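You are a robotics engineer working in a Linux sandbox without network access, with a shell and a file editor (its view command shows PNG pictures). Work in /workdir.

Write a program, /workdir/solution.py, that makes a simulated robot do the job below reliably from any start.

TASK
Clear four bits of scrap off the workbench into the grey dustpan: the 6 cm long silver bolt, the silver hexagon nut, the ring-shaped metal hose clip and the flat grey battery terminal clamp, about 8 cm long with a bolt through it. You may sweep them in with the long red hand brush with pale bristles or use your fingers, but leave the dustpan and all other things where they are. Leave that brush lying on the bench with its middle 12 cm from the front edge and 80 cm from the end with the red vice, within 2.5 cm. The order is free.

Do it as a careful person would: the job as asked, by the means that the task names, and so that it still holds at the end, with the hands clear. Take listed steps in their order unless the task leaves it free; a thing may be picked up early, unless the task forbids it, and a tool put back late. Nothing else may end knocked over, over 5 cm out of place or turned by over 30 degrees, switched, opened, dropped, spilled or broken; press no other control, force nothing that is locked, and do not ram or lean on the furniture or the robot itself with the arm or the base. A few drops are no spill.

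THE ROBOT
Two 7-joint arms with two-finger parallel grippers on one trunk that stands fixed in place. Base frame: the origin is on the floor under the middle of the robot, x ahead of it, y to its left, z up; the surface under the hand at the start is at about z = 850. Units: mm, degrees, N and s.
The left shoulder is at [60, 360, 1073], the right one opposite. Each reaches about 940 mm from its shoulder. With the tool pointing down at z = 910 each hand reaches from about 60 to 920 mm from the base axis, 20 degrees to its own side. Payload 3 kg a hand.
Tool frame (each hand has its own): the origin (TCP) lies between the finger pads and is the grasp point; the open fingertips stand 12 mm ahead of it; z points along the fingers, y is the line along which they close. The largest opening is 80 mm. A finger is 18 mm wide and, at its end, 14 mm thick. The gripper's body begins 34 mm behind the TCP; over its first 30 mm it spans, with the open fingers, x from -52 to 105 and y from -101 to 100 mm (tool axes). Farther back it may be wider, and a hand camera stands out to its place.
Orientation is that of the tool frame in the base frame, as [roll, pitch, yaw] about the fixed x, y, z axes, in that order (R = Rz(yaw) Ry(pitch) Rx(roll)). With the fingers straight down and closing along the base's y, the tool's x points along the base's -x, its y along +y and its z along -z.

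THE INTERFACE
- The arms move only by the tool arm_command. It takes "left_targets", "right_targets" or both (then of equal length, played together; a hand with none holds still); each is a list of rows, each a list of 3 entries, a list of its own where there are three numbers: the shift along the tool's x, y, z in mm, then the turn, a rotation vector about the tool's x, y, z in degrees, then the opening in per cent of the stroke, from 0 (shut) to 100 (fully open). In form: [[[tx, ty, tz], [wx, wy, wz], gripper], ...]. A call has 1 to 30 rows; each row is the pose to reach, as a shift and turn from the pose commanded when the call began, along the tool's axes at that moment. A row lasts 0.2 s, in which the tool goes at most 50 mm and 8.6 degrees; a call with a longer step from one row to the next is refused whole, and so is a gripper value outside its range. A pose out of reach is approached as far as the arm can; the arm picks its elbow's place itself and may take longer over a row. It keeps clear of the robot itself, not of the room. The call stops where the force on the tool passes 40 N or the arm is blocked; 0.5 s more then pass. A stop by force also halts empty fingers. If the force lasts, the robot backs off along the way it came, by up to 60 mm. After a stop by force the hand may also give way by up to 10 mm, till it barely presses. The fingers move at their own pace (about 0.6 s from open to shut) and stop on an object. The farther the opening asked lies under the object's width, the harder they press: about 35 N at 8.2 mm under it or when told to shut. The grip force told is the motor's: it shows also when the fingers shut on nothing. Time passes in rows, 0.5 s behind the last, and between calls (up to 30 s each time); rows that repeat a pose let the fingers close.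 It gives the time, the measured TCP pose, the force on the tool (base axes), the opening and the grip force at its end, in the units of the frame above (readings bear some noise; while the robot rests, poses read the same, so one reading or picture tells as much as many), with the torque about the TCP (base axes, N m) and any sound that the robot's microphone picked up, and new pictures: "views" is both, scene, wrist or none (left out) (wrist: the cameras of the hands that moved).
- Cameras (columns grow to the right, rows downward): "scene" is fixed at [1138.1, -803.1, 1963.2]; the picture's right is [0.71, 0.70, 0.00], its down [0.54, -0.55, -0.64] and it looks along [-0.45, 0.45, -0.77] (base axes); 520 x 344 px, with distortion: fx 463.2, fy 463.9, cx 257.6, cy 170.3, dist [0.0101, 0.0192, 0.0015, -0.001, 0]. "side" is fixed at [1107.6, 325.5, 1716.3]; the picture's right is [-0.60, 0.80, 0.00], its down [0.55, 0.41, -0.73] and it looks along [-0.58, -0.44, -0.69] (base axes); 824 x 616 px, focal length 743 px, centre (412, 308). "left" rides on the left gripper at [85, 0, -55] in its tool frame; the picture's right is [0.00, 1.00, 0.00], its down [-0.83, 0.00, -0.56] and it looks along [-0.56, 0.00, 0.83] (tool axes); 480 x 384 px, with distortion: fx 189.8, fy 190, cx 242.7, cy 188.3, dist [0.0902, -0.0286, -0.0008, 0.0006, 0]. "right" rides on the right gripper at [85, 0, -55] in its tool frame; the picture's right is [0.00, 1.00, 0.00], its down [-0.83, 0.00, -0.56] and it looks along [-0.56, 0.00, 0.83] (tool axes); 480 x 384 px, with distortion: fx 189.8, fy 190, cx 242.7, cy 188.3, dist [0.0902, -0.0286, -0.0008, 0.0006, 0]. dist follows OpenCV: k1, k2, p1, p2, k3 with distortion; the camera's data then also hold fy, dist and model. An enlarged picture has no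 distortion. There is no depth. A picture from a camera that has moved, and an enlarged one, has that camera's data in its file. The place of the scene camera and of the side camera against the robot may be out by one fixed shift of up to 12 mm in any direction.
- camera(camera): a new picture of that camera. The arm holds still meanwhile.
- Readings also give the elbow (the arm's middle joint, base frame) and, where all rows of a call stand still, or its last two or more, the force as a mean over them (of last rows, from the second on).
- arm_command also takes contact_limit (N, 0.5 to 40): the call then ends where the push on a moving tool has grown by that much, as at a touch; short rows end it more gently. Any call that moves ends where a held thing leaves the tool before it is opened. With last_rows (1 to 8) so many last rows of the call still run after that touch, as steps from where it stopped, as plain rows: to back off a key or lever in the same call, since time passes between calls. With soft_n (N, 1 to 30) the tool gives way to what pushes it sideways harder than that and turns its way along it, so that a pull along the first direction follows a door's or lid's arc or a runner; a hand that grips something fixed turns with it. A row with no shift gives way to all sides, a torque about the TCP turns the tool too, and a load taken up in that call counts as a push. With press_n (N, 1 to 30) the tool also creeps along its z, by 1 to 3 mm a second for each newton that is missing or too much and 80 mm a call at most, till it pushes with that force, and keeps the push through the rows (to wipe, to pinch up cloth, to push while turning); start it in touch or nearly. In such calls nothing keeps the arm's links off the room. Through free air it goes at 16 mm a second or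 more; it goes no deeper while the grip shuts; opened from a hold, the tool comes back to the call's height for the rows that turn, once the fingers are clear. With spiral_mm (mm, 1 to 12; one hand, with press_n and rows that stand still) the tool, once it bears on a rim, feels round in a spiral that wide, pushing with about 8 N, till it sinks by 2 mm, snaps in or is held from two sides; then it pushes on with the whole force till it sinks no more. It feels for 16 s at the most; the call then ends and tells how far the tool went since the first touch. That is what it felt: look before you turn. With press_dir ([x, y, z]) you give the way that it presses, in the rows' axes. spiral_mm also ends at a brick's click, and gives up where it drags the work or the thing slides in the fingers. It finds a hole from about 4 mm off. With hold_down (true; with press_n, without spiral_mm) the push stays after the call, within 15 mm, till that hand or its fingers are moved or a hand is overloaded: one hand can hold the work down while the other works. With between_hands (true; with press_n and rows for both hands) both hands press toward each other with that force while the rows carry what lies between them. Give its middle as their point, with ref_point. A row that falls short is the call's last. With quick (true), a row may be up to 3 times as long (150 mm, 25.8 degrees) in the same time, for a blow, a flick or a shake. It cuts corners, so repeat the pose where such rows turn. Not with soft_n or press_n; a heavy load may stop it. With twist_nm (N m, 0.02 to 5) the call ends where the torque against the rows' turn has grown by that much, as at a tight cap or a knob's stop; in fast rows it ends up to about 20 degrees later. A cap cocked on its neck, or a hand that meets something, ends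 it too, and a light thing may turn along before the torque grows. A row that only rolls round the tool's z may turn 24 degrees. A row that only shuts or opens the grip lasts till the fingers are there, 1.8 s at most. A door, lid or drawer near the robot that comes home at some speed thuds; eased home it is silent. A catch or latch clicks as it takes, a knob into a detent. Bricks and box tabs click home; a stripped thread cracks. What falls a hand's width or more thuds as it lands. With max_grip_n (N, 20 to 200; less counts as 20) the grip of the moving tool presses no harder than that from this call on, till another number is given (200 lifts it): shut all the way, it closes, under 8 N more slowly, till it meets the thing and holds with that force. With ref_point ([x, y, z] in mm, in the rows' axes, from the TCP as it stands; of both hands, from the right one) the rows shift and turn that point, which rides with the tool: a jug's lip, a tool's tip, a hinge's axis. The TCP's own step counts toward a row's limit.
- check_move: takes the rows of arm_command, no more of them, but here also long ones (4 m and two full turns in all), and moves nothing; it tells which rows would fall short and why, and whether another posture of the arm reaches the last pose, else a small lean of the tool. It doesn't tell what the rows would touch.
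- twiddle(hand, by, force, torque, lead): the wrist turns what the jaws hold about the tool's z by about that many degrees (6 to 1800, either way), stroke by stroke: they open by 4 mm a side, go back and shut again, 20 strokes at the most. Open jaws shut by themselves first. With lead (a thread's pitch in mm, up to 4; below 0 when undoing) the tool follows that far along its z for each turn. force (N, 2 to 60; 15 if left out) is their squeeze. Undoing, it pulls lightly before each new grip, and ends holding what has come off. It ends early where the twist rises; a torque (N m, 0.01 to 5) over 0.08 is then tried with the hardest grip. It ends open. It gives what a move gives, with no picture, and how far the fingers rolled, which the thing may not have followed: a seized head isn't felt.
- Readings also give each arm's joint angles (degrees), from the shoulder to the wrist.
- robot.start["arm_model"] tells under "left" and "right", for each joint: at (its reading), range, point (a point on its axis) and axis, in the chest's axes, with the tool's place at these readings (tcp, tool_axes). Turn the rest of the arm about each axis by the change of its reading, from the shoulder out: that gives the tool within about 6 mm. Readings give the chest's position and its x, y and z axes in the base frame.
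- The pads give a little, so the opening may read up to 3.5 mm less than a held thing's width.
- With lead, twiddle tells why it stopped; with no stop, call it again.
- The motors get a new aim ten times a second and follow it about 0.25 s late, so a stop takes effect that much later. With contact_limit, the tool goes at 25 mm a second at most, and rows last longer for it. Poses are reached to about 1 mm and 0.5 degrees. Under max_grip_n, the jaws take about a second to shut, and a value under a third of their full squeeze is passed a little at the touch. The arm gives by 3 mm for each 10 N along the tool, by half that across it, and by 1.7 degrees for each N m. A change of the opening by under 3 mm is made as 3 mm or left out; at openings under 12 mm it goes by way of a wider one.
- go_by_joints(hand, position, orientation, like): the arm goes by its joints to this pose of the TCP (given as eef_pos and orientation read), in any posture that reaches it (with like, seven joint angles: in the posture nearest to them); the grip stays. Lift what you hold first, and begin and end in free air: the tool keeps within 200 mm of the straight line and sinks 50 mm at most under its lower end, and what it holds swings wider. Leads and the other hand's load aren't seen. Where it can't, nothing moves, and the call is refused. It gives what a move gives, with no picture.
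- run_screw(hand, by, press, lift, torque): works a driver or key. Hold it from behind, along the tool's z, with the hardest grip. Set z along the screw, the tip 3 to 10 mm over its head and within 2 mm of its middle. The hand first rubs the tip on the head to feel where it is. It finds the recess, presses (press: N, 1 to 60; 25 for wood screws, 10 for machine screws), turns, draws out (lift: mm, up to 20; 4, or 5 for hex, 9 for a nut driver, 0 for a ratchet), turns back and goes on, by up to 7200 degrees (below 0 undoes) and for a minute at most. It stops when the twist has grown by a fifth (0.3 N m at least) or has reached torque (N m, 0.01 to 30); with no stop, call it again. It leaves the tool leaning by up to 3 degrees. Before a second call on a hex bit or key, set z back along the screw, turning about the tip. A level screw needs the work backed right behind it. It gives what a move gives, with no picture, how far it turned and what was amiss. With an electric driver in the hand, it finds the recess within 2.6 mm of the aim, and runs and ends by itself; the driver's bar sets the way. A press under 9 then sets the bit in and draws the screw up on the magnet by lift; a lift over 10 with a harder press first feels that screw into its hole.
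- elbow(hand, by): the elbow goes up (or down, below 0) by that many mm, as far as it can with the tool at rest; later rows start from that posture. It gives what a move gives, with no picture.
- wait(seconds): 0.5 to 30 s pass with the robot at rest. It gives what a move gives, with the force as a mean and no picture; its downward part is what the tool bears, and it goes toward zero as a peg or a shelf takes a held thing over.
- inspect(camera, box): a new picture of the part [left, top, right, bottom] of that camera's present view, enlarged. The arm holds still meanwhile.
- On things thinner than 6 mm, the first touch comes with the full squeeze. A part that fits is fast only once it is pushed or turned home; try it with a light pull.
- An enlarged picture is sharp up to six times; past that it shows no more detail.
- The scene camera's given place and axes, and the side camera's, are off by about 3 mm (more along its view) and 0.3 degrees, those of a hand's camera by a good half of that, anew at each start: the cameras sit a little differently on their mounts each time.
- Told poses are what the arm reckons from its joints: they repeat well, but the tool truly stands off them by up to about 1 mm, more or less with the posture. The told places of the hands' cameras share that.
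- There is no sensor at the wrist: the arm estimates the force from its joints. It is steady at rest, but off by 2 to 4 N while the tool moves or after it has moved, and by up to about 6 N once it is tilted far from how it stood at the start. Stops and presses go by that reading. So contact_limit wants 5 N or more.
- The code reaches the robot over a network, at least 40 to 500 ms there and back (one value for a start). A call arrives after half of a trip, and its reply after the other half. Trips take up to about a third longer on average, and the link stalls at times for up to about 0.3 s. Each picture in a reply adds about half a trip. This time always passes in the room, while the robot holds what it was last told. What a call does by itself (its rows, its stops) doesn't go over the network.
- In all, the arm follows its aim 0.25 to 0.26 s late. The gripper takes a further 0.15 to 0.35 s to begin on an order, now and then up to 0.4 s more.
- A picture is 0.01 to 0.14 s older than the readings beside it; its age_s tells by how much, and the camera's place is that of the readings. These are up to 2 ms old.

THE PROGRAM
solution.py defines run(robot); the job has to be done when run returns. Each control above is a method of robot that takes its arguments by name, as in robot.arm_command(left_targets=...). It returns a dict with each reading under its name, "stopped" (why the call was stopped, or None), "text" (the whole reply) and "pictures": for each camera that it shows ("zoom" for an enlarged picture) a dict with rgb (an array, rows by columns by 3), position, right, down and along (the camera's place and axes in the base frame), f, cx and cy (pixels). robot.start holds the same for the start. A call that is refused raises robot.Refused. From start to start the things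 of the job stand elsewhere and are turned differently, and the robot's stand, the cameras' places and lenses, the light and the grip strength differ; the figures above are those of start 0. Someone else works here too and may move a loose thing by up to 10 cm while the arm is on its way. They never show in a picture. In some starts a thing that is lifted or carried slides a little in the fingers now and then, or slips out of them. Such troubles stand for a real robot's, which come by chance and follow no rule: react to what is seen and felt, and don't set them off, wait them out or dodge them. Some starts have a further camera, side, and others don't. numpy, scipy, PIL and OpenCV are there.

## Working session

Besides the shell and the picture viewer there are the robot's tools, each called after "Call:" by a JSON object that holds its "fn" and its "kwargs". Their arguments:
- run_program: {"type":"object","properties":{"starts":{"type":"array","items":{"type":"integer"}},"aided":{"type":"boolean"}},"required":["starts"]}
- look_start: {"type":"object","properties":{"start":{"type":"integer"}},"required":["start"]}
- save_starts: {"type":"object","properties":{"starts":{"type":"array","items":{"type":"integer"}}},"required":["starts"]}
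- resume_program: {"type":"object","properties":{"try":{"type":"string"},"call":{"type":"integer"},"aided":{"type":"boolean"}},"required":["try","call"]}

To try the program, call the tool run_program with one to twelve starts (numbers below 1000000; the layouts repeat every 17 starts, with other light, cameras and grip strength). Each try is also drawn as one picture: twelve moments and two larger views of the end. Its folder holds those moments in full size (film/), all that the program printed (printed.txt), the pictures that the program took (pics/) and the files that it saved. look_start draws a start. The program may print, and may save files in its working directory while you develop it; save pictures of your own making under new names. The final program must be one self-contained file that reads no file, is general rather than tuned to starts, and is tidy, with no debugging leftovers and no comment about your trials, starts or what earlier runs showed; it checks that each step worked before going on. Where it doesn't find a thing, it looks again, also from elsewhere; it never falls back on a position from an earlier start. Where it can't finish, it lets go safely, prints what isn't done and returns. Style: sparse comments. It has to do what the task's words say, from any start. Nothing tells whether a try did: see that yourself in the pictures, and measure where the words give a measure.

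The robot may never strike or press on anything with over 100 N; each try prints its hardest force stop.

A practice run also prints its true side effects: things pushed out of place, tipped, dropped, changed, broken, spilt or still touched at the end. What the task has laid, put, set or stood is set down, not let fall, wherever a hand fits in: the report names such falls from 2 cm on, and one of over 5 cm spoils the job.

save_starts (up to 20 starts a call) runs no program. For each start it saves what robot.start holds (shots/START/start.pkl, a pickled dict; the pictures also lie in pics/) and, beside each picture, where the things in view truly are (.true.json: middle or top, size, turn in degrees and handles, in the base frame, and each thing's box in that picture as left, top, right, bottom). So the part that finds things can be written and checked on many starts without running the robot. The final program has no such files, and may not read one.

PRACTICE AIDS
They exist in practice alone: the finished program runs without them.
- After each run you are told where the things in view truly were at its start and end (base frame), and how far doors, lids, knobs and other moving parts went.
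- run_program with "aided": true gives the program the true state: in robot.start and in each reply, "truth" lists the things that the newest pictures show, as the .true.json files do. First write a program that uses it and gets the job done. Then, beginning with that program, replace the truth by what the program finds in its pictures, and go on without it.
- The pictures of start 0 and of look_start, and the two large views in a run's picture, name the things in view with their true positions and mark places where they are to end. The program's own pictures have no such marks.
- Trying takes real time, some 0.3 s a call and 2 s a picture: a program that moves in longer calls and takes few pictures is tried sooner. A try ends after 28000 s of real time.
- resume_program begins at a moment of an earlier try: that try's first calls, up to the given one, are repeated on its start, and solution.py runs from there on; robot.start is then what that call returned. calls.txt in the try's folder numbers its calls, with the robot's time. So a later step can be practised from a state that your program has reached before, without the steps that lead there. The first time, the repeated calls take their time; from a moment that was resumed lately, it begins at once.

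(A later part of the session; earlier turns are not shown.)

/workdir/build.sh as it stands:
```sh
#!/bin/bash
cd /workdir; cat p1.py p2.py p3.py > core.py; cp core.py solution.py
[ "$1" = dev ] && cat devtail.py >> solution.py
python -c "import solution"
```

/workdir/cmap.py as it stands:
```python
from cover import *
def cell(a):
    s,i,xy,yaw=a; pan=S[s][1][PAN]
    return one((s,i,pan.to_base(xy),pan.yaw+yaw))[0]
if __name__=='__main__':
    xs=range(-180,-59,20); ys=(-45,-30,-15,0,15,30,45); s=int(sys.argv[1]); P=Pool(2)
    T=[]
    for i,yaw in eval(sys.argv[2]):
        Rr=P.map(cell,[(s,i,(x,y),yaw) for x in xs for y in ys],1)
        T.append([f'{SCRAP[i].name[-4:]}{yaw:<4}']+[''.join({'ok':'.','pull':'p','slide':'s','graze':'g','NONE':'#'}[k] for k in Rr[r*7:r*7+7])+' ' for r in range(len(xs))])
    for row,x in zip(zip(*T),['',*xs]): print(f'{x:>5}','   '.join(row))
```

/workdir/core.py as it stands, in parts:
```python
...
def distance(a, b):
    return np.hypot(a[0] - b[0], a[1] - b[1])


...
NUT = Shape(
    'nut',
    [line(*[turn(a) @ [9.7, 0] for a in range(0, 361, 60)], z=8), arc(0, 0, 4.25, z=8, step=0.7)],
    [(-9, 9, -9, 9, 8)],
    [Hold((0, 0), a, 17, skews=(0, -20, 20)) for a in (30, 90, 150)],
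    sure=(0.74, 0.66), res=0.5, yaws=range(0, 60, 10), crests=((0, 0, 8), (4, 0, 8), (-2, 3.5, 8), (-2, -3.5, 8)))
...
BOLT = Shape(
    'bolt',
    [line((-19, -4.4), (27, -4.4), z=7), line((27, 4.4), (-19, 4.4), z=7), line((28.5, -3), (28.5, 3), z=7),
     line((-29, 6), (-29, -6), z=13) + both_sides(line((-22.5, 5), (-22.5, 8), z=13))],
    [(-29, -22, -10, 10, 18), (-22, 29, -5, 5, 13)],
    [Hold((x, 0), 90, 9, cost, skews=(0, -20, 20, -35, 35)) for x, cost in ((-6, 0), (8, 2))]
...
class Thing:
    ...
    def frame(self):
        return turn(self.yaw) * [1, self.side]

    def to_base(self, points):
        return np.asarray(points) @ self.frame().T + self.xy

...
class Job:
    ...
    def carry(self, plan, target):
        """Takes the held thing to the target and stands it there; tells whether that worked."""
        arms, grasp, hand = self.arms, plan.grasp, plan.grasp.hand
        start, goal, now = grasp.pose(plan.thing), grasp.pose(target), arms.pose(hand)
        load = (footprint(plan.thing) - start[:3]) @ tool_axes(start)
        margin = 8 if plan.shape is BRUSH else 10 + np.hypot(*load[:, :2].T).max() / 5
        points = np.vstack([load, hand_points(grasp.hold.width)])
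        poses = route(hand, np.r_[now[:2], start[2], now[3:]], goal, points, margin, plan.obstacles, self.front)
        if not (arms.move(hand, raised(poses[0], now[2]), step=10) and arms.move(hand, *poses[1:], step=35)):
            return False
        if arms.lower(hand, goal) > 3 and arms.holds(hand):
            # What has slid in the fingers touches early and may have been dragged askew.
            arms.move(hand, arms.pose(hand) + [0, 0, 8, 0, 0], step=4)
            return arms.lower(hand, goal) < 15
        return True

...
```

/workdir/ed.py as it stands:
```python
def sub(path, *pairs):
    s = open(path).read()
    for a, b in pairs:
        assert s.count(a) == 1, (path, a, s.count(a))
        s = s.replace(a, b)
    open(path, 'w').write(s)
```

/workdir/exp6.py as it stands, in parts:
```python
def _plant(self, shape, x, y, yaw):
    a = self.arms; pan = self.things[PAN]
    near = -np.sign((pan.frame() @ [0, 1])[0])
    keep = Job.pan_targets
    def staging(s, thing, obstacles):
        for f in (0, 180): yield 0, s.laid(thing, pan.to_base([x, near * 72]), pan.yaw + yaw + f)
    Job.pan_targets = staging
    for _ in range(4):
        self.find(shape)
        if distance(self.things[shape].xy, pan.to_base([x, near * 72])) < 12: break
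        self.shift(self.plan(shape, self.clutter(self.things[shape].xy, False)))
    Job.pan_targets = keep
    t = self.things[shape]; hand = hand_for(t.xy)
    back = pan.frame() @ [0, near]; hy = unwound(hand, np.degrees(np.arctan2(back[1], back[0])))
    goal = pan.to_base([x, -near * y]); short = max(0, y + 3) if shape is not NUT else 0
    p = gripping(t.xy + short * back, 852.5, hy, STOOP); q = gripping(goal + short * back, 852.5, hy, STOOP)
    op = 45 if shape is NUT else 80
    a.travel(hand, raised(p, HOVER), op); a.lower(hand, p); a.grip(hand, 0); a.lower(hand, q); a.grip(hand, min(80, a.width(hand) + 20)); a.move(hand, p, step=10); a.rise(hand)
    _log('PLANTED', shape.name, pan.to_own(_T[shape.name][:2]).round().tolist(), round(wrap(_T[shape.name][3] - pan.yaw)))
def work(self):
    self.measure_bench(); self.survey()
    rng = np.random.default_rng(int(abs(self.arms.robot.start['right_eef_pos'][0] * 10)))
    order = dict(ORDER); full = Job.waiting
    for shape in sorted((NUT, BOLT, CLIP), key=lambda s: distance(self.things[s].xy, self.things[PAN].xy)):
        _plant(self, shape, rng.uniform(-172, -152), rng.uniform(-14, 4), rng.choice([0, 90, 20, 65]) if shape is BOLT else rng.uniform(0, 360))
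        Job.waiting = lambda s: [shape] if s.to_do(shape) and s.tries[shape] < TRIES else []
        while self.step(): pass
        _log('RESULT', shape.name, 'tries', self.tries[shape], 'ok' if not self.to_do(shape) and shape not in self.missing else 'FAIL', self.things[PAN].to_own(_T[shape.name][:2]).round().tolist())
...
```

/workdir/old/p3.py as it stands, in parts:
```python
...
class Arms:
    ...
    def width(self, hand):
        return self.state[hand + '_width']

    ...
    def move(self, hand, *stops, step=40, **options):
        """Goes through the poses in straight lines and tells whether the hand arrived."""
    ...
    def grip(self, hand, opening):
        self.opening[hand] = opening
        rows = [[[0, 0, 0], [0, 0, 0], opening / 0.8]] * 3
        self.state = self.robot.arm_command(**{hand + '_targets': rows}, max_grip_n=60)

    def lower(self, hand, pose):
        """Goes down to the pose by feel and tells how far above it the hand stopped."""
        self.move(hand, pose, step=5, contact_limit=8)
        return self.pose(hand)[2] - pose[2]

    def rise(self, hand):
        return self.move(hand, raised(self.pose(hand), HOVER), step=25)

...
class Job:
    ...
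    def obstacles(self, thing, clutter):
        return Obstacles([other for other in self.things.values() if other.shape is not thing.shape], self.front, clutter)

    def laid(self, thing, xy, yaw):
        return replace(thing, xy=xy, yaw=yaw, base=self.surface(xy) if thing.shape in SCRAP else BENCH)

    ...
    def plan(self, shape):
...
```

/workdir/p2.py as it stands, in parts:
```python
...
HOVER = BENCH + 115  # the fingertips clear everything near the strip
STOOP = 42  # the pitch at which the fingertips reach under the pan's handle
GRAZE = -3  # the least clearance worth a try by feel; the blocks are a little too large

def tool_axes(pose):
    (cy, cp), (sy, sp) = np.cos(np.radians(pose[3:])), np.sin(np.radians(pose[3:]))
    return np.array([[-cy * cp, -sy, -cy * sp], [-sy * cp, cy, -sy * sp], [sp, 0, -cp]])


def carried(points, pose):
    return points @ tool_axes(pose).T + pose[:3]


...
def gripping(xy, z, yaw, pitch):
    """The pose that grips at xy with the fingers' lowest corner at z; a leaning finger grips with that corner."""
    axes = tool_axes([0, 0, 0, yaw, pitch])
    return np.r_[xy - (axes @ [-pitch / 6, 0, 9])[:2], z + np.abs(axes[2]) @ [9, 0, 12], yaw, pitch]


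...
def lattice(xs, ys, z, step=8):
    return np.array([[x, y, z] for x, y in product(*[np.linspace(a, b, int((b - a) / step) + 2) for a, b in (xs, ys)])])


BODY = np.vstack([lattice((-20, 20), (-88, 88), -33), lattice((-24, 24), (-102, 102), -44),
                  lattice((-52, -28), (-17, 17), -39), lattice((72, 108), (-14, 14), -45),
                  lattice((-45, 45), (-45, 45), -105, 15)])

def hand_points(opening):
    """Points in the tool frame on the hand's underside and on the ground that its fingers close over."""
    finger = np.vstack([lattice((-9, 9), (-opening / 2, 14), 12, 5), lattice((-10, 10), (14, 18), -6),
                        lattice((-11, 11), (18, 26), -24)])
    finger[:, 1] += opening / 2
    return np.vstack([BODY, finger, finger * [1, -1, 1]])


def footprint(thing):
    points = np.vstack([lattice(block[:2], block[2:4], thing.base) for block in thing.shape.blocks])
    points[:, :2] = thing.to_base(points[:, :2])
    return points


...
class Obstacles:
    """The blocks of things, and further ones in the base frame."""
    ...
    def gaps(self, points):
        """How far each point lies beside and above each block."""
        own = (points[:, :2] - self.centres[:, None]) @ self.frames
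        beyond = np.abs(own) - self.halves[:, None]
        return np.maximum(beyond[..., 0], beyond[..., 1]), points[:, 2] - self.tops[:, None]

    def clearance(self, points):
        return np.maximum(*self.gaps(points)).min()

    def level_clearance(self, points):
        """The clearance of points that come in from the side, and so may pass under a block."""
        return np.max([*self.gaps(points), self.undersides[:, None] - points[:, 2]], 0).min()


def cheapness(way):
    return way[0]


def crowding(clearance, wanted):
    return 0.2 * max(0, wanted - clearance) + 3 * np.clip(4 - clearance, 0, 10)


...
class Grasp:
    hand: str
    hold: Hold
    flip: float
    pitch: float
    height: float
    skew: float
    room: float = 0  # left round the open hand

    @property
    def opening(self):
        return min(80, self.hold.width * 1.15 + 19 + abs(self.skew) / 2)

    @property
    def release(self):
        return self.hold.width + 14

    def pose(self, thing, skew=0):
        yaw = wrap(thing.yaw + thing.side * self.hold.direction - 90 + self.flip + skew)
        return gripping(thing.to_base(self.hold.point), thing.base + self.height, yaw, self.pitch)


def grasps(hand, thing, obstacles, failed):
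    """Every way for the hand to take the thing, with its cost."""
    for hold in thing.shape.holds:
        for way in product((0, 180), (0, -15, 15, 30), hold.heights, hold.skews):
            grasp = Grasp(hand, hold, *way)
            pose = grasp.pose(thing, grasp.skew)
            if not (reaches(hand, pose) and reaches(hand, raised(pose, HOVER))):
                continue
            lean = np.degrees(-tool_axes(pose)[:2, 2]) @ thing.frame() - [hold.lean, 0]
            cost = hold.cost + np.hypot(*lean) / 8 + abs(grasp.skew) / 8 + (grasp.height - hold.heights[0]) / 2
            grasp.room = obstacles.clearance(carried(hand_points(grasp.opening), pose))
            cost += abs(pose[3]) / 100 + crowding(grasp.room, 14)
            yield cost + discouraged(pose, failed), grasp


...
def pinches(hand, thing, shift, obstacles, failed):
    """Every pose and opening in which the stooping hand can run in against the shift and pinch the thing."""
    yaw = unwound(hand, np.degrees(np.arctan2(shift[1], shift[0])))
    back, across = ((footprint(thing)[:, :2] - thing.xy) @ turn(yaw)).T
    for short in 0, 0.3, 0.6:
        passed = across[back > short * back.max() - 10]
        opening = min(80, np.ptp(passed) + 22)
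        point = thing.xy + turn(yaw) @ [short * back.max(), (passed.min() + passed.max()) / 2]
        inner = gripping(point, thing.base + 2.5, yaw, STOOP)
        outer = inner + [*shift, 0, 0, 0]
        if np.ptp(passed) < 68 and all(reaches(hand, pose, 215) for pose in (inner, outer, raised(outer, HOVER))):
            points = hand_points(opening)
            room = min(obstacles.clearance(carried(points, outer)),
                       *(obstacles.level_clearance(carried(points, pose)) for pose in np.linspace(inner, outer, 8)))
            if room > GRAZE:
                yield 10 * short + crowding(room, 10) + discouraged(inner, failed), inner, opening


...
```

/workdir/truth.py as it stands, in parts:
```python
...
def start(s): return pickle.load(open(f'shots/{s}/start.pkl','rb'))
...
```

Call:
{"fn": "run_program", "kwargs": {"starts": [3,5,11,15], "aided": true}}

```text
start 3: the program ran to its end; ended at 592 s after 240 calls; force stops 1, the hardest at 40 N; side effects: none; picture: runs/040_start3/film.png
truly, at the start (base frame, mm): bolt middle [621.0, -10.0, 859.0], turned -81.0 degrees; dustpan top [510.0, -300.0, 855.0], turned -90.0 degrees; nut middle [372.0, -27.0, 854.0], turned 64.0 degrees; hose clip middle [423.0, 148.0, 856.0], turned 33.0 degrees; battery terminal clamp middle [732.0, -308.0, 859.0], turned -98.0 degrees; hand brush middle [505.0, 312.0, 889.0], turned -90.0 degrees; workbench top top [880.0, -70.0, 850.0], turned -90.0 degrees; dustpan middle [510.0, -262.0, 882.0], turned -90.0 degrees; purple battery pack release button middle [773.0, 316.0, 895.0], slid to -0.0 (shut 0.0, open 3.0); small washer middle [674.0, 260.0, 853.0], turned -90.0 degrees; cover bolt middle [759.0, 225.0, 884.0], turned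 -90.0 degrees; black card end middle [715.0, 268.0, 853.0], turned to 0.0 degrees (shut 0.0, open 150.0); cover bolt middle [670.0, 136.0, 884.0], turned -90.0 degrees; round cream release button middle [774.0, -286.0, 900.0], slid to -0.0 (shut 0.0, open 4.0); terminal clamp bolt middle [731.0, -288.0, 861.0], turned to -0.0 degrees (shut 0.0, open 720.0); plastic tag middle [681.0, -169.0, 851.0], turned -90.0 degrees
truly, at the end (base frame, mm): bolt middle [593.0, -332.0, 863.0], turned 87.0 degrees; dustpan top [515.0, -301.0, 855.0], turned -92.0 degrees; nut middle [432.0, -343.0, 858.0], turned 118.0 degrees; hose clip middle [508.0, -330.0, 860.0], turned -61.0 degrees; battery terminal clamp middle [732.0, -308.0, 859.0], turned -98.0 degrees; hand brush middle [505.0, 312.0, 889.0], turned -90.0 degrees; workbench top top [880.0, -70.0, 850.0], turned -90.0 degrees; spare purple pack release button middle [703.0, -552.0, 892.0], slid to -0.0 (shut 0.0, open 3.0); parts scale tare button middle [689.0, 520.0, 869.0], slid to -0.0 (shut 0.0, open 2.0); dustpan middle [517.0, -263.0, 882.0], turned -92.0 degrees; vice jaw middle [370.0, 810.0, 920.0], slid to 0.0 (shut 0.0, open 80.0); sponge middle [710.0, -660.0, 866.0]; spare purple pack middle [750.0, -545.0, 875.0], turned -82.0 degrees
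truly, parts that move: purple battery pack release button slides from 0 (shut) to 3 (open) mm: -0 at the start, -0 to -0 on the way, -0 at the end; black card end turns from 0 (shut) to 150 (open) degrees: 0 at the start, 0 to 0 on the way, 0 at the end; round cream release button slides from 0 (shut) to 4 (open) mm: -0 at the start, -0 to -0 on the way, -0 at the end; terminal clamp bolt turns from 0 (shut) to 720 (open) degrees: -0 at the start, -0 to -0 on the way, -0 at the end; black card end turns from 0 (shut) to 150 (open) degrees: 0 at the start, 0 to 0 on the way, 0 at the end; parts scale tare button slides from 0 (shut) to 2 (open) mm: -0 at the start, -0 to -0 on the way, -0 at the end; black card end turns from 0 (shut) to 150 (open) degrees: 0 at the start, 0 to 0 on the way, 0 at the end; vice jaw slides from 0 (shut) to 80 (open) mm: 0 at the start, 0 to 0 on the way, 0 at the end
Not done: the battery terminal clamp is not in the dustpan; the brush is not at its place

start 5: the program ran to its end; ended at 652 s after 294 calls; force stops 0; side effects: none; picture: runs/040_start5/film.png
truly, at the start (base frame, mm): bolt middle [512.0, 28.0, 859.0], turned 82.0 degrees; dustpan top [560.0, -350.0, 855.0], turned -90.0 degrees; nut middle [606.0, -66.0, 854.0], turned 148.0 degrees; hose clip middle [655.0, 31.0, 856.0], turned -44.0 degrees; battery terminal clamp middle [782.0, -358.0, 859.0], turned -98.0 degrees; hand brush middle [483.0, 224.0, 889.0], turned -90.0 degrees; dustpan middle [560.0, -312.0, 882.0], turned -90.0 degrees; round cream release button middle [824.0, -336.0, 900.0], slid to -0.0 (shut 0.0, open 4.0); plastic tag middle [731.0, -219.0, 851.0], turned -90.0 degrees; terminal clamp bolt middle [781.0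, -338.0, 861.0], turned to -0.0 degrees (shut 0.0, open 720.0); red box flap middle [777.0, -340.0, 851.0], turned -90.0 degrees; cover bolt middle [720.0, 86.0, 884.0], turned -90.0 degrees; pressure plate middle [836.0, -161.0, 894.0], turned -90.0 degrees; small washer middle [724.0, 210.0, 853.0], turned -90.0 degrees; dusty battery pack middle [875.0, -326.0, 884.0], turned -85.0 degrees; spare purple pack release button middle [753.0, -602.0, 892.0], slid to -0.0 (shut 0.0, open 3.0)
truly, at the end (base frame, mm): bolt middle [497.0, -386.0, 863.0], turned 88.0 degrees; dustpan top [563.0, -360.0, 855.0], turned -90.0 degrees; nut middle [640.0, -404.0, 858.0], turned 180.0 degrees; hose clip middle [563.0, -376.0, 860.0], turned 32.0 degrees; battery terminal clamp middle [782.0, -358.0, 859.0], turned -98.0 degrees; hand brush middle [483.0, 224.0, 889.0], turned -90.0 degrees; vice jaw middle [420.0, 760.0, 920.0], slid to 0.0 (shut 0.0, open 80.0); dustpan middle [563.0, -322.0, 882.0], turned -90.0 degrees; vice screw bar middle [345.0, 760.0, 896.0], turned to 0.0 degrees (shut 0.0, open 200.0); spare purple pack release button middle [753.0, -602.0, 892.0], slid to -0.0 (shut 0.0, open 3.0); parts scale tare button middle [739.0, 470.0, 869.0], slid to -0.0 (shut 0.0, open 2.0)
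truly, parts that move: round cream release button slides from 0 (shut) to 4 (open) mm: -0 at the start, -0 to -0 on the way, -0 at the end; terminal clamp bolt turns from 0 (shut) to 720 (open) degrees: -0 at the start, -0 to -0 on the way, -0 at the end; spare purple pack release button slides from 0 (shut) to 3 (open) mm: -0 at the start, -0 to -0 on the way, -0 at the end; vice jaw slides from 0 (shut) to 80 (open) mm: 0 at the start, 0 to 0 on the way, 0 at the end; vice screw bar turns from 0 (shut) to 200 (open) degrees: 0 at the start, 0 to 0 on the way, 0 at the end; parts scale tare button slides from 0 (shut) to 2 (open) mm: -0 at the start, -0 to -0 on the way, -0 at the end; purple battery pack release button slides from 0 (shut) to 3 (open) mm: -0 at the start, -0 to -0 on the way, -0 at the end; black card end turns from 0 (shut) to 150 (open) degrees: 0 at the start, 0 to 0 on the way, 0 at the end
Not done: the battery terminal clamp is not in the dustpan; the brush is not at its place

start 11: the program ran to its end; ended at 767 s after 317 calls; force stops 1, the hardest at 40 N; side effects: none; picture: runs/040_start11/film.png
truly, at the start (base frame, mm): bolt middle [453.0, -47.0, 859.0], turned -39.0 degrees; dustpan top [494.0, -373.0, 855.0], turned -88.0 degrees; nut middle [527.0, 76.0, 854.0], turned -102.0 degrees; hose clip middle [540.0, -20.0, 856.0], turned 84.0 degrees; battery terminal clamp middle [732.0, -308.0, 859.0], turned -98.0 degrees; hand brush middle [608.0, 271.0, 889.0], turned -90.0 degrees; workbench top top [880.0, -70.0, 850.0], turned -90.0 degrees; cover bolt middle [670.0, 136.0, 884.0], turned -90.0 degrees; dustpan middle [493.0, -335.0, 882.0], turned -88.0 degrees; small washer middle [674.0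, 260.0, 853.0], turned -90.0 degrees; cover bolt middle [759.0, 225.0, 884.0], turned -90.0 degrees; black card end middle [715.0, 268.0, 853.0], turned to 0.0 degrees (shut 0.0, open 150.0); purple battery pack release button middle [773.0, 316.0, 895.0], slid to -0.0 (shut 0.0, open 3.0); plastic tag middle [680.0, 65.0, 851.0], turned -90.0 degrees; cover bolt middle [703.0, 16.0, 884.0], turned -90.0 degrees; flattened wiper sleeve middle [780.0, 266.0, 853.0], turned -90.0 degrees
truly, at the end (base frame, mm): bolt middle [415.0, -404.0, 863.0], turned 91.0 degrees; dustpan top [494.0, -373.0, 855.0], turned -88.0 degrees; nut middle [462.0, -418.0, 858.0], turned -117.0 degrees; hose clip middle [561.0, -395.0, 860.0], turned 136.0 degrees; battery terminal clamp middle [732.0, -308.0, 859.0], turned -98.0 degrees; hand brush middle [608.0, 271.0, 889.0], turned -90.0 degrees; workbench top top [880.0, -70.0, 850.0], turned -90.0 degrees; dustpan middle [493.0, -335.0, 882.0], turned -88.0 degrees; spare purple pack release button middle [703.0, -552.0, 892.0], slid to -0.0 (shut 0.0, open 3.0); parts scale tare button middle [689.0, 520.0, 869.0], slid to -0.0 (shut 0.0, open 2.0); vice jaw middle [370.0, 810.0, 920.0], slid to 0.0 (shut 0.0, open 80.0); sponge middle [710.0, -660.0, 866.0]; spare purple pack middle [750.0, -545.0, 875.0], turned -82.0 degrees
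truly, parts that move: black card end turns from 0 (shut) to 150 (open) degrees: 0 at the start, 0 to 0 on the way, 0 at the end; purple battery pack release button slides from 0 (shut) to 3 (open) mm: -0 at the start, -0 to -0 on the way, -0 at the end; parts scale tare button slides from 0 (shut) to 2 (open) mm: -0 at the start, -0 to -0 on the way, -0 at the end; vice jaw slides from 0 (shut) to 80 (open) mm: 0 at the start, 0 to 0 on the way, 0 at the end; spare purple pack release button slides from 0 (shut) to 3 (open) mm: -0 at the start, -0 to -0 on the way, -0 at the end; vice screw bar turns from 0 (shut) to 200 (open) degrees: 0 at the start, 0 to 0 on the way, 0 at the end; round cream release button slides from 0 (shut) to 4 (open) mm: -0 at the start, -0 to -0 on the way, -0 at the end; terminal clamp bolt turns from 0 (shut) to 720 (open) degrees: -0 at the start, -0 to -0 on the way, -0 at the end
Not done: the battery terminal clamp is not in the dustpan; the brush is not at its place

start 15: the program ran to its end; ended at 814 s after 384 calls; force stops 0; side effects: hose clip on the floor; dustpan was pushed out of place; picture: runs/040_start15/film.png
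truly, at the start (base frame, mm): bolt middle [455.0, -34.0, 859.0], turned 133.0 degrees; dustpan top [522.0, -390.0, 855.0], turned -95.0 degrees; nut middle [621.0, -144.0, 854.0], turned -57.0 degrees; hose clip middle [495.0, 178.0, 856.0], turned -53.0 degrees; battery terminal clamp middle [782.0, -358.0, 859.0], turned -98.0 degrees; hand brush middle [672.0, 288.0, 889.0], turned -90.0 degrees; workbench top top [930.0, -120.0, 850.0], turned -90.0 degrees; cover bolt middle [720.0, 86.0, 884.0], turned -90.0 degrees; cover bolt middle [809.0, 175.0, 884.0], turned -90.0 degrees; small washer middle [724.0, 210.0, 853.0], turned -90.0 degrees; purple battery pack release button middle [823.0, 266.0, 895.0], slid to -0.0 (shut 0.0, open 3.0); black card end middle [765.0, 218.0, 853.0], turned to 0.0 degrees (shut 0.0, open 150.0); flattened wiper sleeve middle [830.0, 216.0, 853.0], turned -90.0 degrees; cover bolt middle [753.0, -34.0, 884.0], turned -90.0 degrees; plastic tag middle [730.0, 15.0, 851.0], turned -90.0 degrees; flywheel middle [841.0, 54.0, 875.0], turned -90.0 degrees
truly, at the end (base frame, mm): bolt middle [364.0, -558.0, 863.0], turned -70.0 degrees; dustpan top [425.0, -525.0, 855.0], turned -83.0 degrees; nut middle [512.0, -558.0, 858.0], turned -52.0 degrees; hose clip middle [504.0, -568.0, 19.0], turned 128.0 degrees; battery terminal clamp middle [782.0, -358.0, 859.0], turned -98.0 degrees; hand brush middle [672.0, 288.0, 889.0], turned -90.0 degrees; workbench top top [930.0, -120.0, 850.0], turned -90.0 degrees; dustpan middle [420.0, -488.0, 882.0], turned -83.0 degrees; vice jaw middle [420.0, 760.0, 920.0], slid to 0.0 (shut 0.0, open 80.0); vice screw bar middle [345.0, 760.0, 896.0], turned to 0.0 degrees (shut 0.0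, open 200.0); spare purple pack release button middle [753.0, -602.0, 892.0], slid to -0.0 (shut 0.0, open 3.0); parts scale tare button middle [739.0, 470.0, 869.0], slid to -0.0 (shut 0.0, open 2.0)
truly, parts that move: purple battery pack release button slides from 0 (shut) to 3 (open) mm: -0 at the start, -0 to -0 on the way, -0 at the end; black card end turns from 0 (shut) to 150 (open) degrees: 0 at the start, 0 to 0 on the way, 0 at the end; vice jaw slides from 0 (shut) to 80 (open) mm: 0 at the start, 0 to 0 on the way, 0 at the end; vice screw bar turns from 0 (shut) to 200 (open) degrees: 0 at the start, 0 to 0 on the way, 0 at the end; parts scale tare button slides from 0 (shut) to 2 (open) mm: -0 at the start, -0 to -0 on the way, -0 at the end; spare purple pack release button slides from 0 (shut) to 3 (open) mm: -0 at the start, -0 to -0 on the way, -0 at the end; round cream release button slides from 0 (shut) to 4 (open) mm: -0 at the start, -0 to -0 on the way, -0 at the end; terminal clamp bolt turns from 0 (shut) to 720 (open) degrees: -0 at the start, -0 to -0 on the way, -0 at the end
Not done: the hose clip was not found; the nut is not in the dustpan; the battery terminal clamp is not in the dustpan; the brush is not at its place
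```

```bash
cd /workdir && for s in 3 5 11 15; do echo "== $s"; grep -E "^(PLANTED|RESULT|PULL|DRAW|NOSLIDE|PICKFAIL|CARRYFAIL)|STOP|TRUTH dustpan|NOTFOUND|FALSE|\] 180 " runs/040_start$s/log.txt | cut -c1-190 | head -34; done
```

```text
== 3
    128.7 r 3  [438, -107, 868] [180, -42, 0] w 15.2 44.3 F [-1.7, 0.9, 2.1] STOP stopped in row 1 (right hand): the force on the tool passed its limit at 40 N (the readings are from after t
      TRUTH dustpan [510.0, -262.0, 850.0, -90.0, 914.0] -> [514.0, -263.0, 850.0, -91.0, 914.0] tilt 0
PLANTED nut [-156.0, 4.0] -150
PULL right [519.0, -107.0, 867.0, -0.0, 42.0] [70.0, -0.0] 40
    179.9 r 20 g [588, -107, 887] [-180, -42, -180] w 40.0 0.0 F [-2.7, 0.8, 0.3] STOP stopped in row 18 (right hand): the force on the tool changed by as much as was asked; the commanded po
PULL right [506.0, -108.0, 867.0, 178.0, 42.0] [-70.0, 2.0] 40
RESULT nut tries 4 ok [81.0, -80.0]
PLANTED bolt [-160.0, -13.0] -1
PULL right [509.0, -92.0, 867.0, 118.0, 42.0] [-33.0, 62.0] 50
    419.3 r 9 g [591, -337, 869] [-180, 0, -91] w 8.5 44.3 F [-0.6, 0.2, -0.1] STOP stopped in row 9 (right hand): the force on the tool changed by as much as was asked; the commanded pose n
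RESULT bolt tries 3 ok [64.0, 81.0]
PLANTED hose clip [-164.0, 9.0] 18
PULL right [523.0, -95.0, 867.0, 88.0, 42.0] [2.0, 70.0] 75
RESULT hose clip tries 3 ok [63.0, -1.0]
== 5
      TRUTH dustpan [560.0, -312.0, 850.0, -90.0, 914.0] -> [561.0, -314.0, 837.0, -90.0, 935.0] tilt 6
    149.1 r 6 g [486, -157, 866] [-179, 0, -130] w 15.9 19.9 F [-0.7, -0.6, 4.4] STOP stopped in row 6 (right hand): the force on the tool changed by as much as was asked; the commanded pose
      TRUTH dustpan [561.0, -314.0, 837.0, -90.0, 935.0] -> [561.0, -317.0, 850.0, -90.0, 914.0] tilt 0
PLANTED nut [-156.0, -6.0] -89
PULL right [549.0, -157.0, 867.0, 180.0, 42.0] [-70.0, 0.0] 40
RESULT nut tries 5 ok [80.0, 80.0]
PICKFAIL
PLANTED bolt [-163.0, 2.0] 89
PULL right [540.0, -156.0, 867.0, 150.0, 42.0] [-61.0, 35.0] 46
RESULT bolt tries 3 ok [62.0, -63.0]
      TRUTH dustpan [562.0, -317.0, 850.0, -90.0, 914.0] -> [563.0, -318.0, 838.0, -90.0, 935.0] tilt 6
      TRUTH dustpan [563.0, -319.0, 837.0, -90.0, 935.0] -> [563.0, -322.0, 850.0, -90.0, 914.0] tilt 0
PLANTED hose clip [-166.0, -4.0] 92
PULL right [557.0, -145.0, 867.0, 90.0, 42.0] [0.0, 70.0] 64
RESULT hose clip tries 5 ok [50.0, -0.0]
== 11
PLANTED bolt [-157.0, -13.0] 89
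PULL right [475.0, -181.0, 867.0, 182.0, 42.0] [-70.0, -2.0] 33
    230.1 r 21 g [400, -183, 863] [180, 0, -176] w 28.9 0.1 F [-0.2, 0.5, 0.4] STOP stopped in row 21 (right hand): the force on the tool passed its limit at 40 N (the readings are from afte
RESULT bolt tries 3 ok [64.0, -80.0]
PLANTED hose clip [-156.0, -10.0] 169
PULL right [473.0, -175.0, 867.0, 152.0, 42.0] [-62.0, 33.0] 69
    580.4 r 4 g [559, -398, 870] [180, 15, -133] w 41.0 30.0 F [0.3, 1.0, 1.0] STOP stopped in row 4 (right hand): the force on the tool changed by as much as was asked; the commanded pose n
RESULT hose clip tries 3 ok [63.0, 64.0]
    654.5 r 12 g [468, -175, 869] [180, -42, 2] w 15.2 29.7 F [1.3, 0.7, -0.1] STOP stopped in row 12 (right hand): the force on the tool changed by as much as was asked; the commanded pose 
PLANTED nut [-160.0, -17.0] -29
PULL right [467.0, -173.0, 867.0, 122.0, 42.0] [-37.0, 59.0] 46
RESULT nut tries 3 ok [80.0, -33.0]
== 15
    162.7 r 3 g [471, -177, 867] [180, 15, -169] w 15.1 35.1 F [-0.8, 1.4, 0.8] STOP stopped in row 3 (right hand): the force on the tool changed by as much as was asked; the commanded pose 
    185.5 r 13 g [471, -178, 868] [180, -42, -5] w 15.3 34.7 F [1.1, 0.9, -0.4] STOP stopped in row 2 (right hand): the force on the tool changed by as much as was asked; the commanded pose 
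PLANTED nut [-169.0, -73.0] 31
RESULT nut tries 1 ok [79.0, 80.0]
    247.6 r 24  [479, -74, 881] [-180, -14, 133] w 0.0 27.2 F [0.7, 1.2, -1.0] STOP stopped in row 7 (right hand): the held thing left the tool; the commanded pose is now the measured one 
    275.8 r 6 g [468, -179, 866] [180, -15, -75] w 8.6 34.4 F [-0.4, 0.0, 0.8] STOP stopped in row 6 (right hand): the force on the tool changed by as much as was asked; the commanded pose n
PLANTED bolt [-150.0, 20.0] 60
      TRUTH dustpan [527.0, -353.0, 850.0, -96.0, 914.0] -> [421.0, -487.0, 850.0, -83.0, 914.0] tilt 0
    349.5 r 4 g [455, -419, 885] [-180, -15, 85] w 8.4 34.9 F [0.3, -0.1, 0.3] STOP stopped in row 2 (right hand): the force on the tool changed by as much as was asked; the commanded pose n
    352.2 r 5 g [455, -419, 885] [180, -15, 85] w 8.4 35.1 F [-0.3, 0.7, -1.1] STOP stopped in row 4 (right hand): the force on the tool changed by as much as was asked; the commanded pose n
CARRYFAIL
RESULT bolt tries 5 ok [62.0, -64.0]
 NOTFOUND ['hose clip']
PLANTED hose clip [90.0, 70.0] -149
RESULT hose clip tries 0 FAIL [90.0, 70.0]
```

```bash
cd /workdir && c(){ cut -c1-175; }; echo 15; grep -A26 "^PLANTED bolt" runs/040_start15/log.txt | c | tail -20; echo; echo 5; grep -B9 -A4 "560.0, -312.0, 850.0, -90.0, 914.0\] ->" runs/040_start5/log.txt | c; echo; echo 3; grep -B4 -A5 "^    128.7" runs/040_start3/log.txt | c; echo; echo 11; grep -B5 -A6 "^    230.1" runs/040_start11/log.txt | c; grep "^    230.1" runs/040_start11/log.txt
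```

```text
15
    321.2 r 7  [536, -79, 1114] [-180, -15, 180] w 80.0 0.0 F [-1.1, 0.5, -1.1]  
  look 41 [469, -80] 340 bolt 0.20
    324.1 r 8  [658, -240, 1115] [-180, -15, -180] w 80.0 0.1 F [0.1, 0.9, -1.1]  
  look 42 [589, -240] 340 [bolt 1.26 [563, -208] -34 e4.0]
 find ['bolt']
    327.9 r 4  [630, -208, 1116] [-180, -15, -180] w 80.0 0.1 F [1.3, 1.6, -2.2]  
  look 43 [563, -208] 340 [bolt 0.70 [562, -208] -34 e3.8 MISS]
    330.9 r 9  [380, -242, 1000] [-180, 15, -180] w 80.0 0.1 F [-0.1, 0.9, 0.1]  
  look 44 [536, -242] 179 [bolt 1.33 [567, -208] -36 e8.6]
SHIFT bolt cost 19.2 right (8, 0) 90 pitch 15 h 1.5 skew 35 [574.0, -212.0, 865.0, -1.0, 15.0] -> pan [64.0, -64.0] [455.0, -420.0, 869.0, -95.0, 15.0]
    335.5 r 8  [575, -212, 964] [180, -15, 179] w 47.0 0.0 F [-0.3, 1.6, -0.4]  
    340.3 r 20 g [574, -213, 866] [180, -15, 179] w 47.0 0.1 F [0.8, 1.7, -0.6]  
      TRUTH bolt [559.0, -206.0, 850.0, -35.0, 867.0] -> [558.0, -213.0, 849.0, -2.0, 868.0] tilt 4
    342.1 r 3  [574, -213, 866] [180, -15, 179] w 8.4 35.1 F [0.7, 1.5, -0.1]  
      TRUTH bolt [558.0, -213.0, 849.0, -2.0, 868.0] -> [558.0, -213.0, 865.0, -2.0, 884.0] tilt 3
    343.8 r 2  [573, -213, 881] [-180, -15, 179] w 8.4 34.8 F [-1.0, 1.1, -2.2]  
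      TRUTH bolt [558.0, -213.0, 865.0, -2.0, 884.0] -> [456.0, -403.0, 870.0, -96.0, 889.0] tilt 3
      TRUTH nut [598.0, -441.0, 854.0, -65.0, 862.0] -> [512.0, -557.0, 854.0, -52.0, 862.0] tilt 0
      TRUTH dustpan [527.0, -353.0, 850.0, -96.0, 914.0] -> [421.0, -487.0, 850.0, -83.0, 914.0] tilt 0
    348.3 r 19  [455, -419, 886] [-180, -15, 85] w 8.4 34.5 F [2.5, 3.0, 3.0]  

5
SHIFT nut cost 38.7 right (0, 0) 90 pitch 0 h 1.5 skew 0 [606.0, -66.0, 864.0, 29.0, 0.0] -> pan [-156.0, -72.0] [487.0, -158.0, 864.0, 50.0, 0.0]
    136.4 r 8  [606, -66, 966] [-180, 0, -151] w 38.4 0.0 F [-1.5, 0.5, 0.8]  
    141.1 r 21 g [605, -66, 863] [180, 0, -151] w 38.4 0.1 F [-0.2, 0.2, 2.7]  
    142.7 r 3  [605, -66, 863] [180, 0, -151] w 15.9 20.0 F [-0.3, 0.3, 2.6]  
      TRUTH nut [605.0, -65.0, 850.0, 149.0, 858.0] -> [605.0, -65.0, 863.0, 149.0, 871.0] tilt 1
    144.2 r 2  [605, -66, 876] [180, 0, -151] w 15.9 20.3 F [0.2, 0.2, -0.5]  
      TRUTH nut [605.0, -65.0, 863.0, 149.0, 871.0] -> [487.0, -157.0, 880.0, 170.0, 888.0] tilt 0
    147.0 r 11  [487, -157, 893] [-180, 0, -130] w 15.9 19.8 F [0.7, 2.0, -0.1]  
      TRUTH nut [487.0, -157.0, 880.0, 170.0, 888.0] -> [487.0, -157.0, 853.0, 170.0, 862.0] tilt 1
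      TRUTH dustpan [560.0, -312.0, 850.0, -90.0, 914.0] -> [561.0, -314.0, 837.0, -90.0, 935.0] tilt 6
    149.1 r 6 g [486, -157, 866] [-179, 0, -130] w 15.9 19.9 F [-0.7, -0.6, 4.4] STOP stopped in row 6 (right hand): the force on the tool changed by as much as was asked; the
      TRUTH nut [487.0, -157.0, 853.0, 170.0, 862.0] -> [488.0, -156.0, 850.0, 171.0, 858.0] tilt 0
    150.9 r 3  [486, -157, 866] [-180, 0, -130] w 30.8 0.2 F [-1.3, -0.1, 4.9]  
      TRUTH dustpan [561.0, -314.0, 837.0, -90.0, 935.0] -> [561.0, -317.0, 850.0, -90.0, 914.0] tilt 0

3
    120.7 r 24  [447, -107, 1016] [180, -38, -26] w 44.5 0.2 F [-1.9, 1.0, -1.2]  
    122.6 r 6  [438, -108, 966] [180, -42, 0] w 44.5 0.0 F [-0.4, 0.4, 0.0]  
    127.3 r 20 g [437, -107, 867] [180, -42, 0] w 44.5 0.0 F [-0.7, 2.7, 0.0]  
      TRUTH nut [438.0, -107.0, 850.0, 107.0, 858.0] -> [439.0, -107.0, 850.0, 119.0, 860.0] tilt 7
    128.7 r 3  [438, -107, 868] [180, -42, 0] w 15.2 44.3 F [-1.7, 0.9, 2.1] STOP stopped in row 1 (right hand): the force on the tool passed its limit at 40 N (the readings a
      TRUTH nut [439.0, -107.0, 850.0, 119.0, 860.0] -> [512.0, -107.0, 850.0, 120.0, 858.0] tilt 1
      TRUTH dustpan [510.0, -262.0, 850.0, -90.0, 914.0] -> [514.0, -263.0, 850.0, -91.0, 914.0] tilt 0
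    132.4 r 15 g [510, -107, 868] [180, -42, 0] w 15.0 44.0 F [-5.1, 0.6, 4.9]  X ['stops so far: 1, the hardest at 40 N']
    134.5 r 3  [510, -108, 868] [180, -42, 0] w 35.0 0.0 F [-3.1, 1.8, 0.3]  X ['stops so far: 1, the hardest at 40 N']
    136.9 r 8  [437, -107, 866] [-180, -42, 0] w 35.0 0.1 F [-0.1, 2.1, -1.2]  X ['stops so far: 1, the hardest at 40 N']

11
  look 25 [406, -184] 340 [bolt 1.89 [406, -184] 3 e1.0]
 find ['bolt']
  look 26 [406, -184] 340 [bolt 1.95 [406, -184] 4 e1.1]
SHIFT bolt cost 4.2 right (-6, 0) 90 pitch 0 h 1.5 skew 0 [400.0, -184.0, 864.0, 4.0, 0.0] -> pan [64.0, -80.0] [415.0, -410.0, 867.0, 92.0, 0.0]
    224.7 r 7  [400, -184, 965] [180, 0, -176] w 28.9 0.0 F [-0.5, 1.2, 1.0]  
    230.1 r 21 g [400, -183, 863] [180, 0, -176] w 28.9 0.1 F [-0.2, 0.5, 0.4] STOP stopped in row 21 (right hand): the force on the tool passed its limit at 40 N (the reading
    231.9 r 3  [400, -183, 863] [180, 0, -176] w 8.7 30.6 F [-0.2, 0.4, 0.5]  X ['stops so far: 1, the hardest at 40 N']
      TRUTH bolt [405.0, -184.0, 850.0, 3.0, 868.0] -> [405.0, -184.0, 867.0, 3.0, 885.0] tilt 1
    233.9 r 2  [400, -184, 880] [180, 0, -176] w 8.7 30.3 F [-0.3, -0.1, -2.9]  X ['stops so far: 1, the hardest at 40 N']
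      TRUTH bolt [405.0, -184.0, 867.0, 3.0, 885.0] -> [424.0, -390.0, 877.0, 83.0, 895.0] tilt 1
    239.6 r 24  [423, -396, 890] [180, 0, -96] w 8.7 29.8 F [1.7, 1.0, 0.9]  X ['stops so far: 1, the hardest at 40 N']
      TRUTH bolt [424.0, -390.0, 877.0, 83.0, 895.0] -> [416.0, -404.0, 872.0, 91.0, 890.0] tilt 1
    230.1 r 21 g [400, -183, 863] [180, 0, -176] w 28.9 0.1 F [-0.2, 0.5, 0.4] STOP stopped in row 21 (right hand): the force on the tool passed its limit at 40 N (the readings are from after the stop); the commanded pose is now the measured one 
```

```bash
cd /workdir && python - <<'E'
from ed import sub
sub('p2.py',
("STOOP = 42  # the pitch at which the fingertips reach under the pan's handle\n", ""),
("""                  lattice((-52, -28), (-17, 17), -39), lattice((72, 108), (-14, 14), -45),
                  lattice((-45, 45), (-45, 45), -105, 15)])""",
"""                  lattice((-52, -28), (-17, 17), -39), lattice((-52, -28), (-17, 17), -72),
                  lattice((72, 108), (-14, 14), -45), lattice((-45, 45), (-45, 45), -105, 15)])"""),
('''        return np.max([*self.gaps(points), self.undersides[:, None] - points[:, 2]], 0).min()
''','''        return np.max([*self.gaps(points), self.undersides[:, None] - points[:, 2]], 0).min()

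    def lifting_clearance(self, points):
        """How far the points are from catching under a block as they rise."""
        return np.min(self.gaps(points)[0][self.undersides > 0] - 5, initial=np.inf)
'''),
("    room: float = 0  # left round the open hand\n", "    room: float = 0  # left round the open hand and over the thing\n"),
('''        return gripping(thing.to_base(self.hold.point), thing.base + self.height, yaw, self.pitch)
''','''        return gripping(thing.to_base(self.hold.point), thing.base + self.height, yaw, self.pitch)

    def load(self, thing):
        """The held thing's footprint in the tool frame."""
        pose = self.pose(thing)
        return (footprint(thing) - pose[:3]) @ tool_axes(pose)
'''),
('''            grasp.room = obstacles.clearance(carried(hand_points(grasp.opening), pose))
''','''            grasp.room = min(obstacles.clearance(carried(hand_points(grasp.opening), pose)),
                             obstacles.lifting_clearance(carried(grasp.load(thing), pose)))
'''),
('''    """Every pose and opening in which the stooping hand can run in against the shift and pinch the thing."""''',
 '''    """Every pose and opening in which the leaning hand can run in against the shift and pinch the thing."""'''),
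("    for short in 0, 0.3, 0.6:\n", "    for short, pitch in product((0, 0.3, 0.6), (15, 30, 42)):\n"),
("thing.base + 2.5, yaw, STOOP)", "thing.base + 2.5, yaw, pitch)"),
("yield 10 * short + crowding(room, 10)", "yield 10 * short + pitch / 15 + crowding(room, 10)"))
sub('p3.py',
("        load = (footprint(plan.thing) - start[:3]) @ tool_axes(start)\n", "        load = grasp.load(plan.thing)\n"))
sub('exp6.py',
("for f in (0, 180): yield 0, s.laid(thing, pan.to_base([x, near * 72]), pan.yaw + yaw + f)", "for f in (0, 180): yield 0, s.laid(thing, stage, pan.yaw + yaw + f)"),
("    keep = Job.pan_targets\n", "    keep = Job.pan_targets; STOOP = 42\n    O = Obstacles([t for s, t in self.things.items() if s is not shape], [])\n    stage = max((pan.to_base([sx, near * sy]) for sx in (-245, -280) for sy in (55, 20, -20)), key=lambda p: min(70, O.clearance(np.array([[*p, 850]]))) - distance(p, pan.to_base([-245, near * 55])) / 20)\n"),
("distance(self.things[shape].xy, pan.to_base([x, near * 72])) < 12", "distance(self.things[shape].xy, stage) < 12"),
("short = max(0, y + 3) if shape is not NUT else 0", "short = max(0, y + 7) if shape is not NUT else 3"),
("a.grip(hand, 0); a.lower(hand, q); a.grip(hand, min(80, a.width(hand) + 20)); a.move(hand, p, step=10)", "a.grip(hand, 0); p = q + [*(60 * back), 0, 0, 0]; a.move(hand, p + [0, 0, 3, 0, 0], step=10); a.lower(hand, q); a.grip(hand, min(80, a.width(hand) + 20)); a.move(hand, p, step=10)"),
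("rng.uniform(-14, 4), rng.choice([0, 90, 20, 65])", "rng.uniform(-14, 22 if shape is BOLT else 0), rng.choice([0, 90, 20, 65])"))
E
./build.sh dev && (timeout 570 python cover.py 1200 | cut -c1-130)
```

```text
Counter({'ok': 1176, 'pull': 23, 'NONE': 1}) 211.30672550201416
('NONE', 6, 'bolt', [-130.0, 0.0], -103, -18, 150)
('pull', 4, 'nut', [-184.0, -7.0], -141, -5, 'c', 5, 'tcp', [-184.0, -7.0], 'yaw', 90, [0.0, 70.0], 47, 7)
('pull', 4, 'nut', [-179.0, 5.0], -103, -8, 'c', 6, 'tcp', [-179.0, 5.0], 'yaw', 90, [0.0, 70.0], 44, 7)
('pull', 4, 'nut', [-162.0, 21.0], -145, -9, 'c', 6, 'tcp', [-162.0, 21.0], 'yaw', 0, [30.0, 0.0], 47, 7)
('pull', 5, 'nut', [-188.0, -17.0], -102, 0, 'c', 4, 'tcp', [-188.0, -17.0], 'yaw', 120, [-35.0, 61.0], 47, 8)
('pull', 5, 'nut', [-161.0, 29.0], -144, -2, 'c', 5, 'tcp', [-161.0, 29.0], 'yaw', 0, [30.0, 0.0], 47, 8)
('pull', 6, 'bolt', [-180.0, 41.0], -96, 1, 'c', 2, 'tcp', [-175.0, 44.0], 'yaw', 30, [26.0, 15.0], 60, 11)
('pull', 6, 'bolt', [-176.0, 17.0], -81, -9, 'c', 7, 'tcp', [-171.0, 21.0], 'yaw', 30, [26.0, 15.0], 49, 6)
('pull', 6, 'bolt', [-172.0, 35.0], -94, -8, 'c', 4, 'tcp', [-171.0, 35.0], 'yaw', 0, [30.0, 0.0], 42, 8)
('pull', 6, 'bolt', [-164.0, 40.0], -93, -4, 'c', 4, 'tcp', [-163.0, 40.0], 'yaw', 0, [30.0, 0.0], 42, 8)
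('pull', 6, 'bolt', [-154.0, 10.0], -72, -16, 'c', 24, 'tcp', [-166.0, 20.0], 'yaw', 90, [0.0, 130.0], 59, 5)
('pull', 6, 'bolt', [-123.0, 16.0], -46, -14, 'c', 44, 'tcp', [-138.0, 32.0], 'yaw', 0, [30.0, 0.0], 48, 5)
('pull', 6, 'nut', [-184.0, 14.0], 145, -3, 'c', 5, 'tcp', [-184.0, 14.0], 'yaw', 90, [0.0, 70.0], 47, 7)
('pull', 6, 'nut', [-166.0, -20.0], 122, -10, 'c', 6, 'tcp', [-166.0, -20.0], 'yaw', 180, [-70.0, 0.0], 47, 6)
('pull', 6, 'nut', [-164.0, -47.0], 98, 1, 'c', 3, 'tcp', [-164.0, -47.0], 'yaw', 150, [-26.0, 15.0], 47, 6)
('pull', 6, 'nut', [-160.0, 2.0], 144, -18, 'c', 13, 'tcp', [-169.0, 2.0], 'yaw', 90, [0.0, 70.0], 47, 7)
('pull', 6, 'nut', [-156.0, -51.0], 96, 1, 'c', 3, 'tcp', [-156.0, -51.0], 'yaw', 150, [-26.0, 15.0], 47, 7)
('pull', 6, 'nut', [-151.0, -47.0], 95, 1, 'c', 4, 'tcp', [-151.0, -47.0], 'yaw', 150, [-26.0, 15.0], 47, 6)
('pull', 6, 'nut', [-117.0, -25.0], 98, -9, 'c', 29, 'tcp', [-121.0, -32.0], 'yaw', 150, [-61.0, 35.0], 47, 7)
('pull', 16, 'bolt', [-189.0, 15.0], -31, -2, 'c', 6, 'tcp', [-189.0, 21.0], 'yaw', 90, [0.0, 30.0], 57, 8)
('pull', 16, 'bolt', [-184.0, 7.0], -33, -6, 'c', 5, 'tcp', [-184.0, 13.0], 'yaw', 90, [0.0, 70.0], 58, 7)
('pull', 16, 'bolt', [-179.0, -11.0], -59, -5, 'c', 7, 'tcp', [-179.0, -7.0], 'yaw', 90, [0.0, 130.0], 73, 6)
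('pull', 16, 'bolt', [-161.0, -2.0], -69, -14, 'c', 13, 'tcp', [-156.0, -12.0], 'yaw', 180, [-70.0, 0.0], 42, 6)
('pull', 16, 'bolt', [-160.0, 41.0], -57, 1, 'c', 7, 'tcp', [-166.0, 40.0], 'yaw', 0, [30.0, 0.0], 58, 9)
```

```bash
cd /workdir && time timeout 578 python cmap.py 6 "[(0,10),(2,90),(2,45),(1,0)]"
```

```text
      nut10     bolt90     bolt45     clip0   
 -180 .pppp..    pppppp.    ..ppp..    .pppppp 
 -160 pppppp.    ppppspp    ppppppp    .pppppp 
 -140 ppp#pp.    ppppsps    ppppsss    .pppppp 
 -120 pp###ss    ppp#sss    ppp#sss    .pp##pp 
 -100 pp###ss    ssp#sss    ssp#sss    ppp#ppp 
  -80 #####ss    ss##sss    ss##sss    g#####g 
  -60 #####ss    ss####s    ss####s    ######g 
real	8m59.048s
user	13m27.159s
sys	4m13.961s
```

```bash
cd /workdir && ./build.sh dev && cat exp6.py >> solution.py
```

```text
(no output)
```

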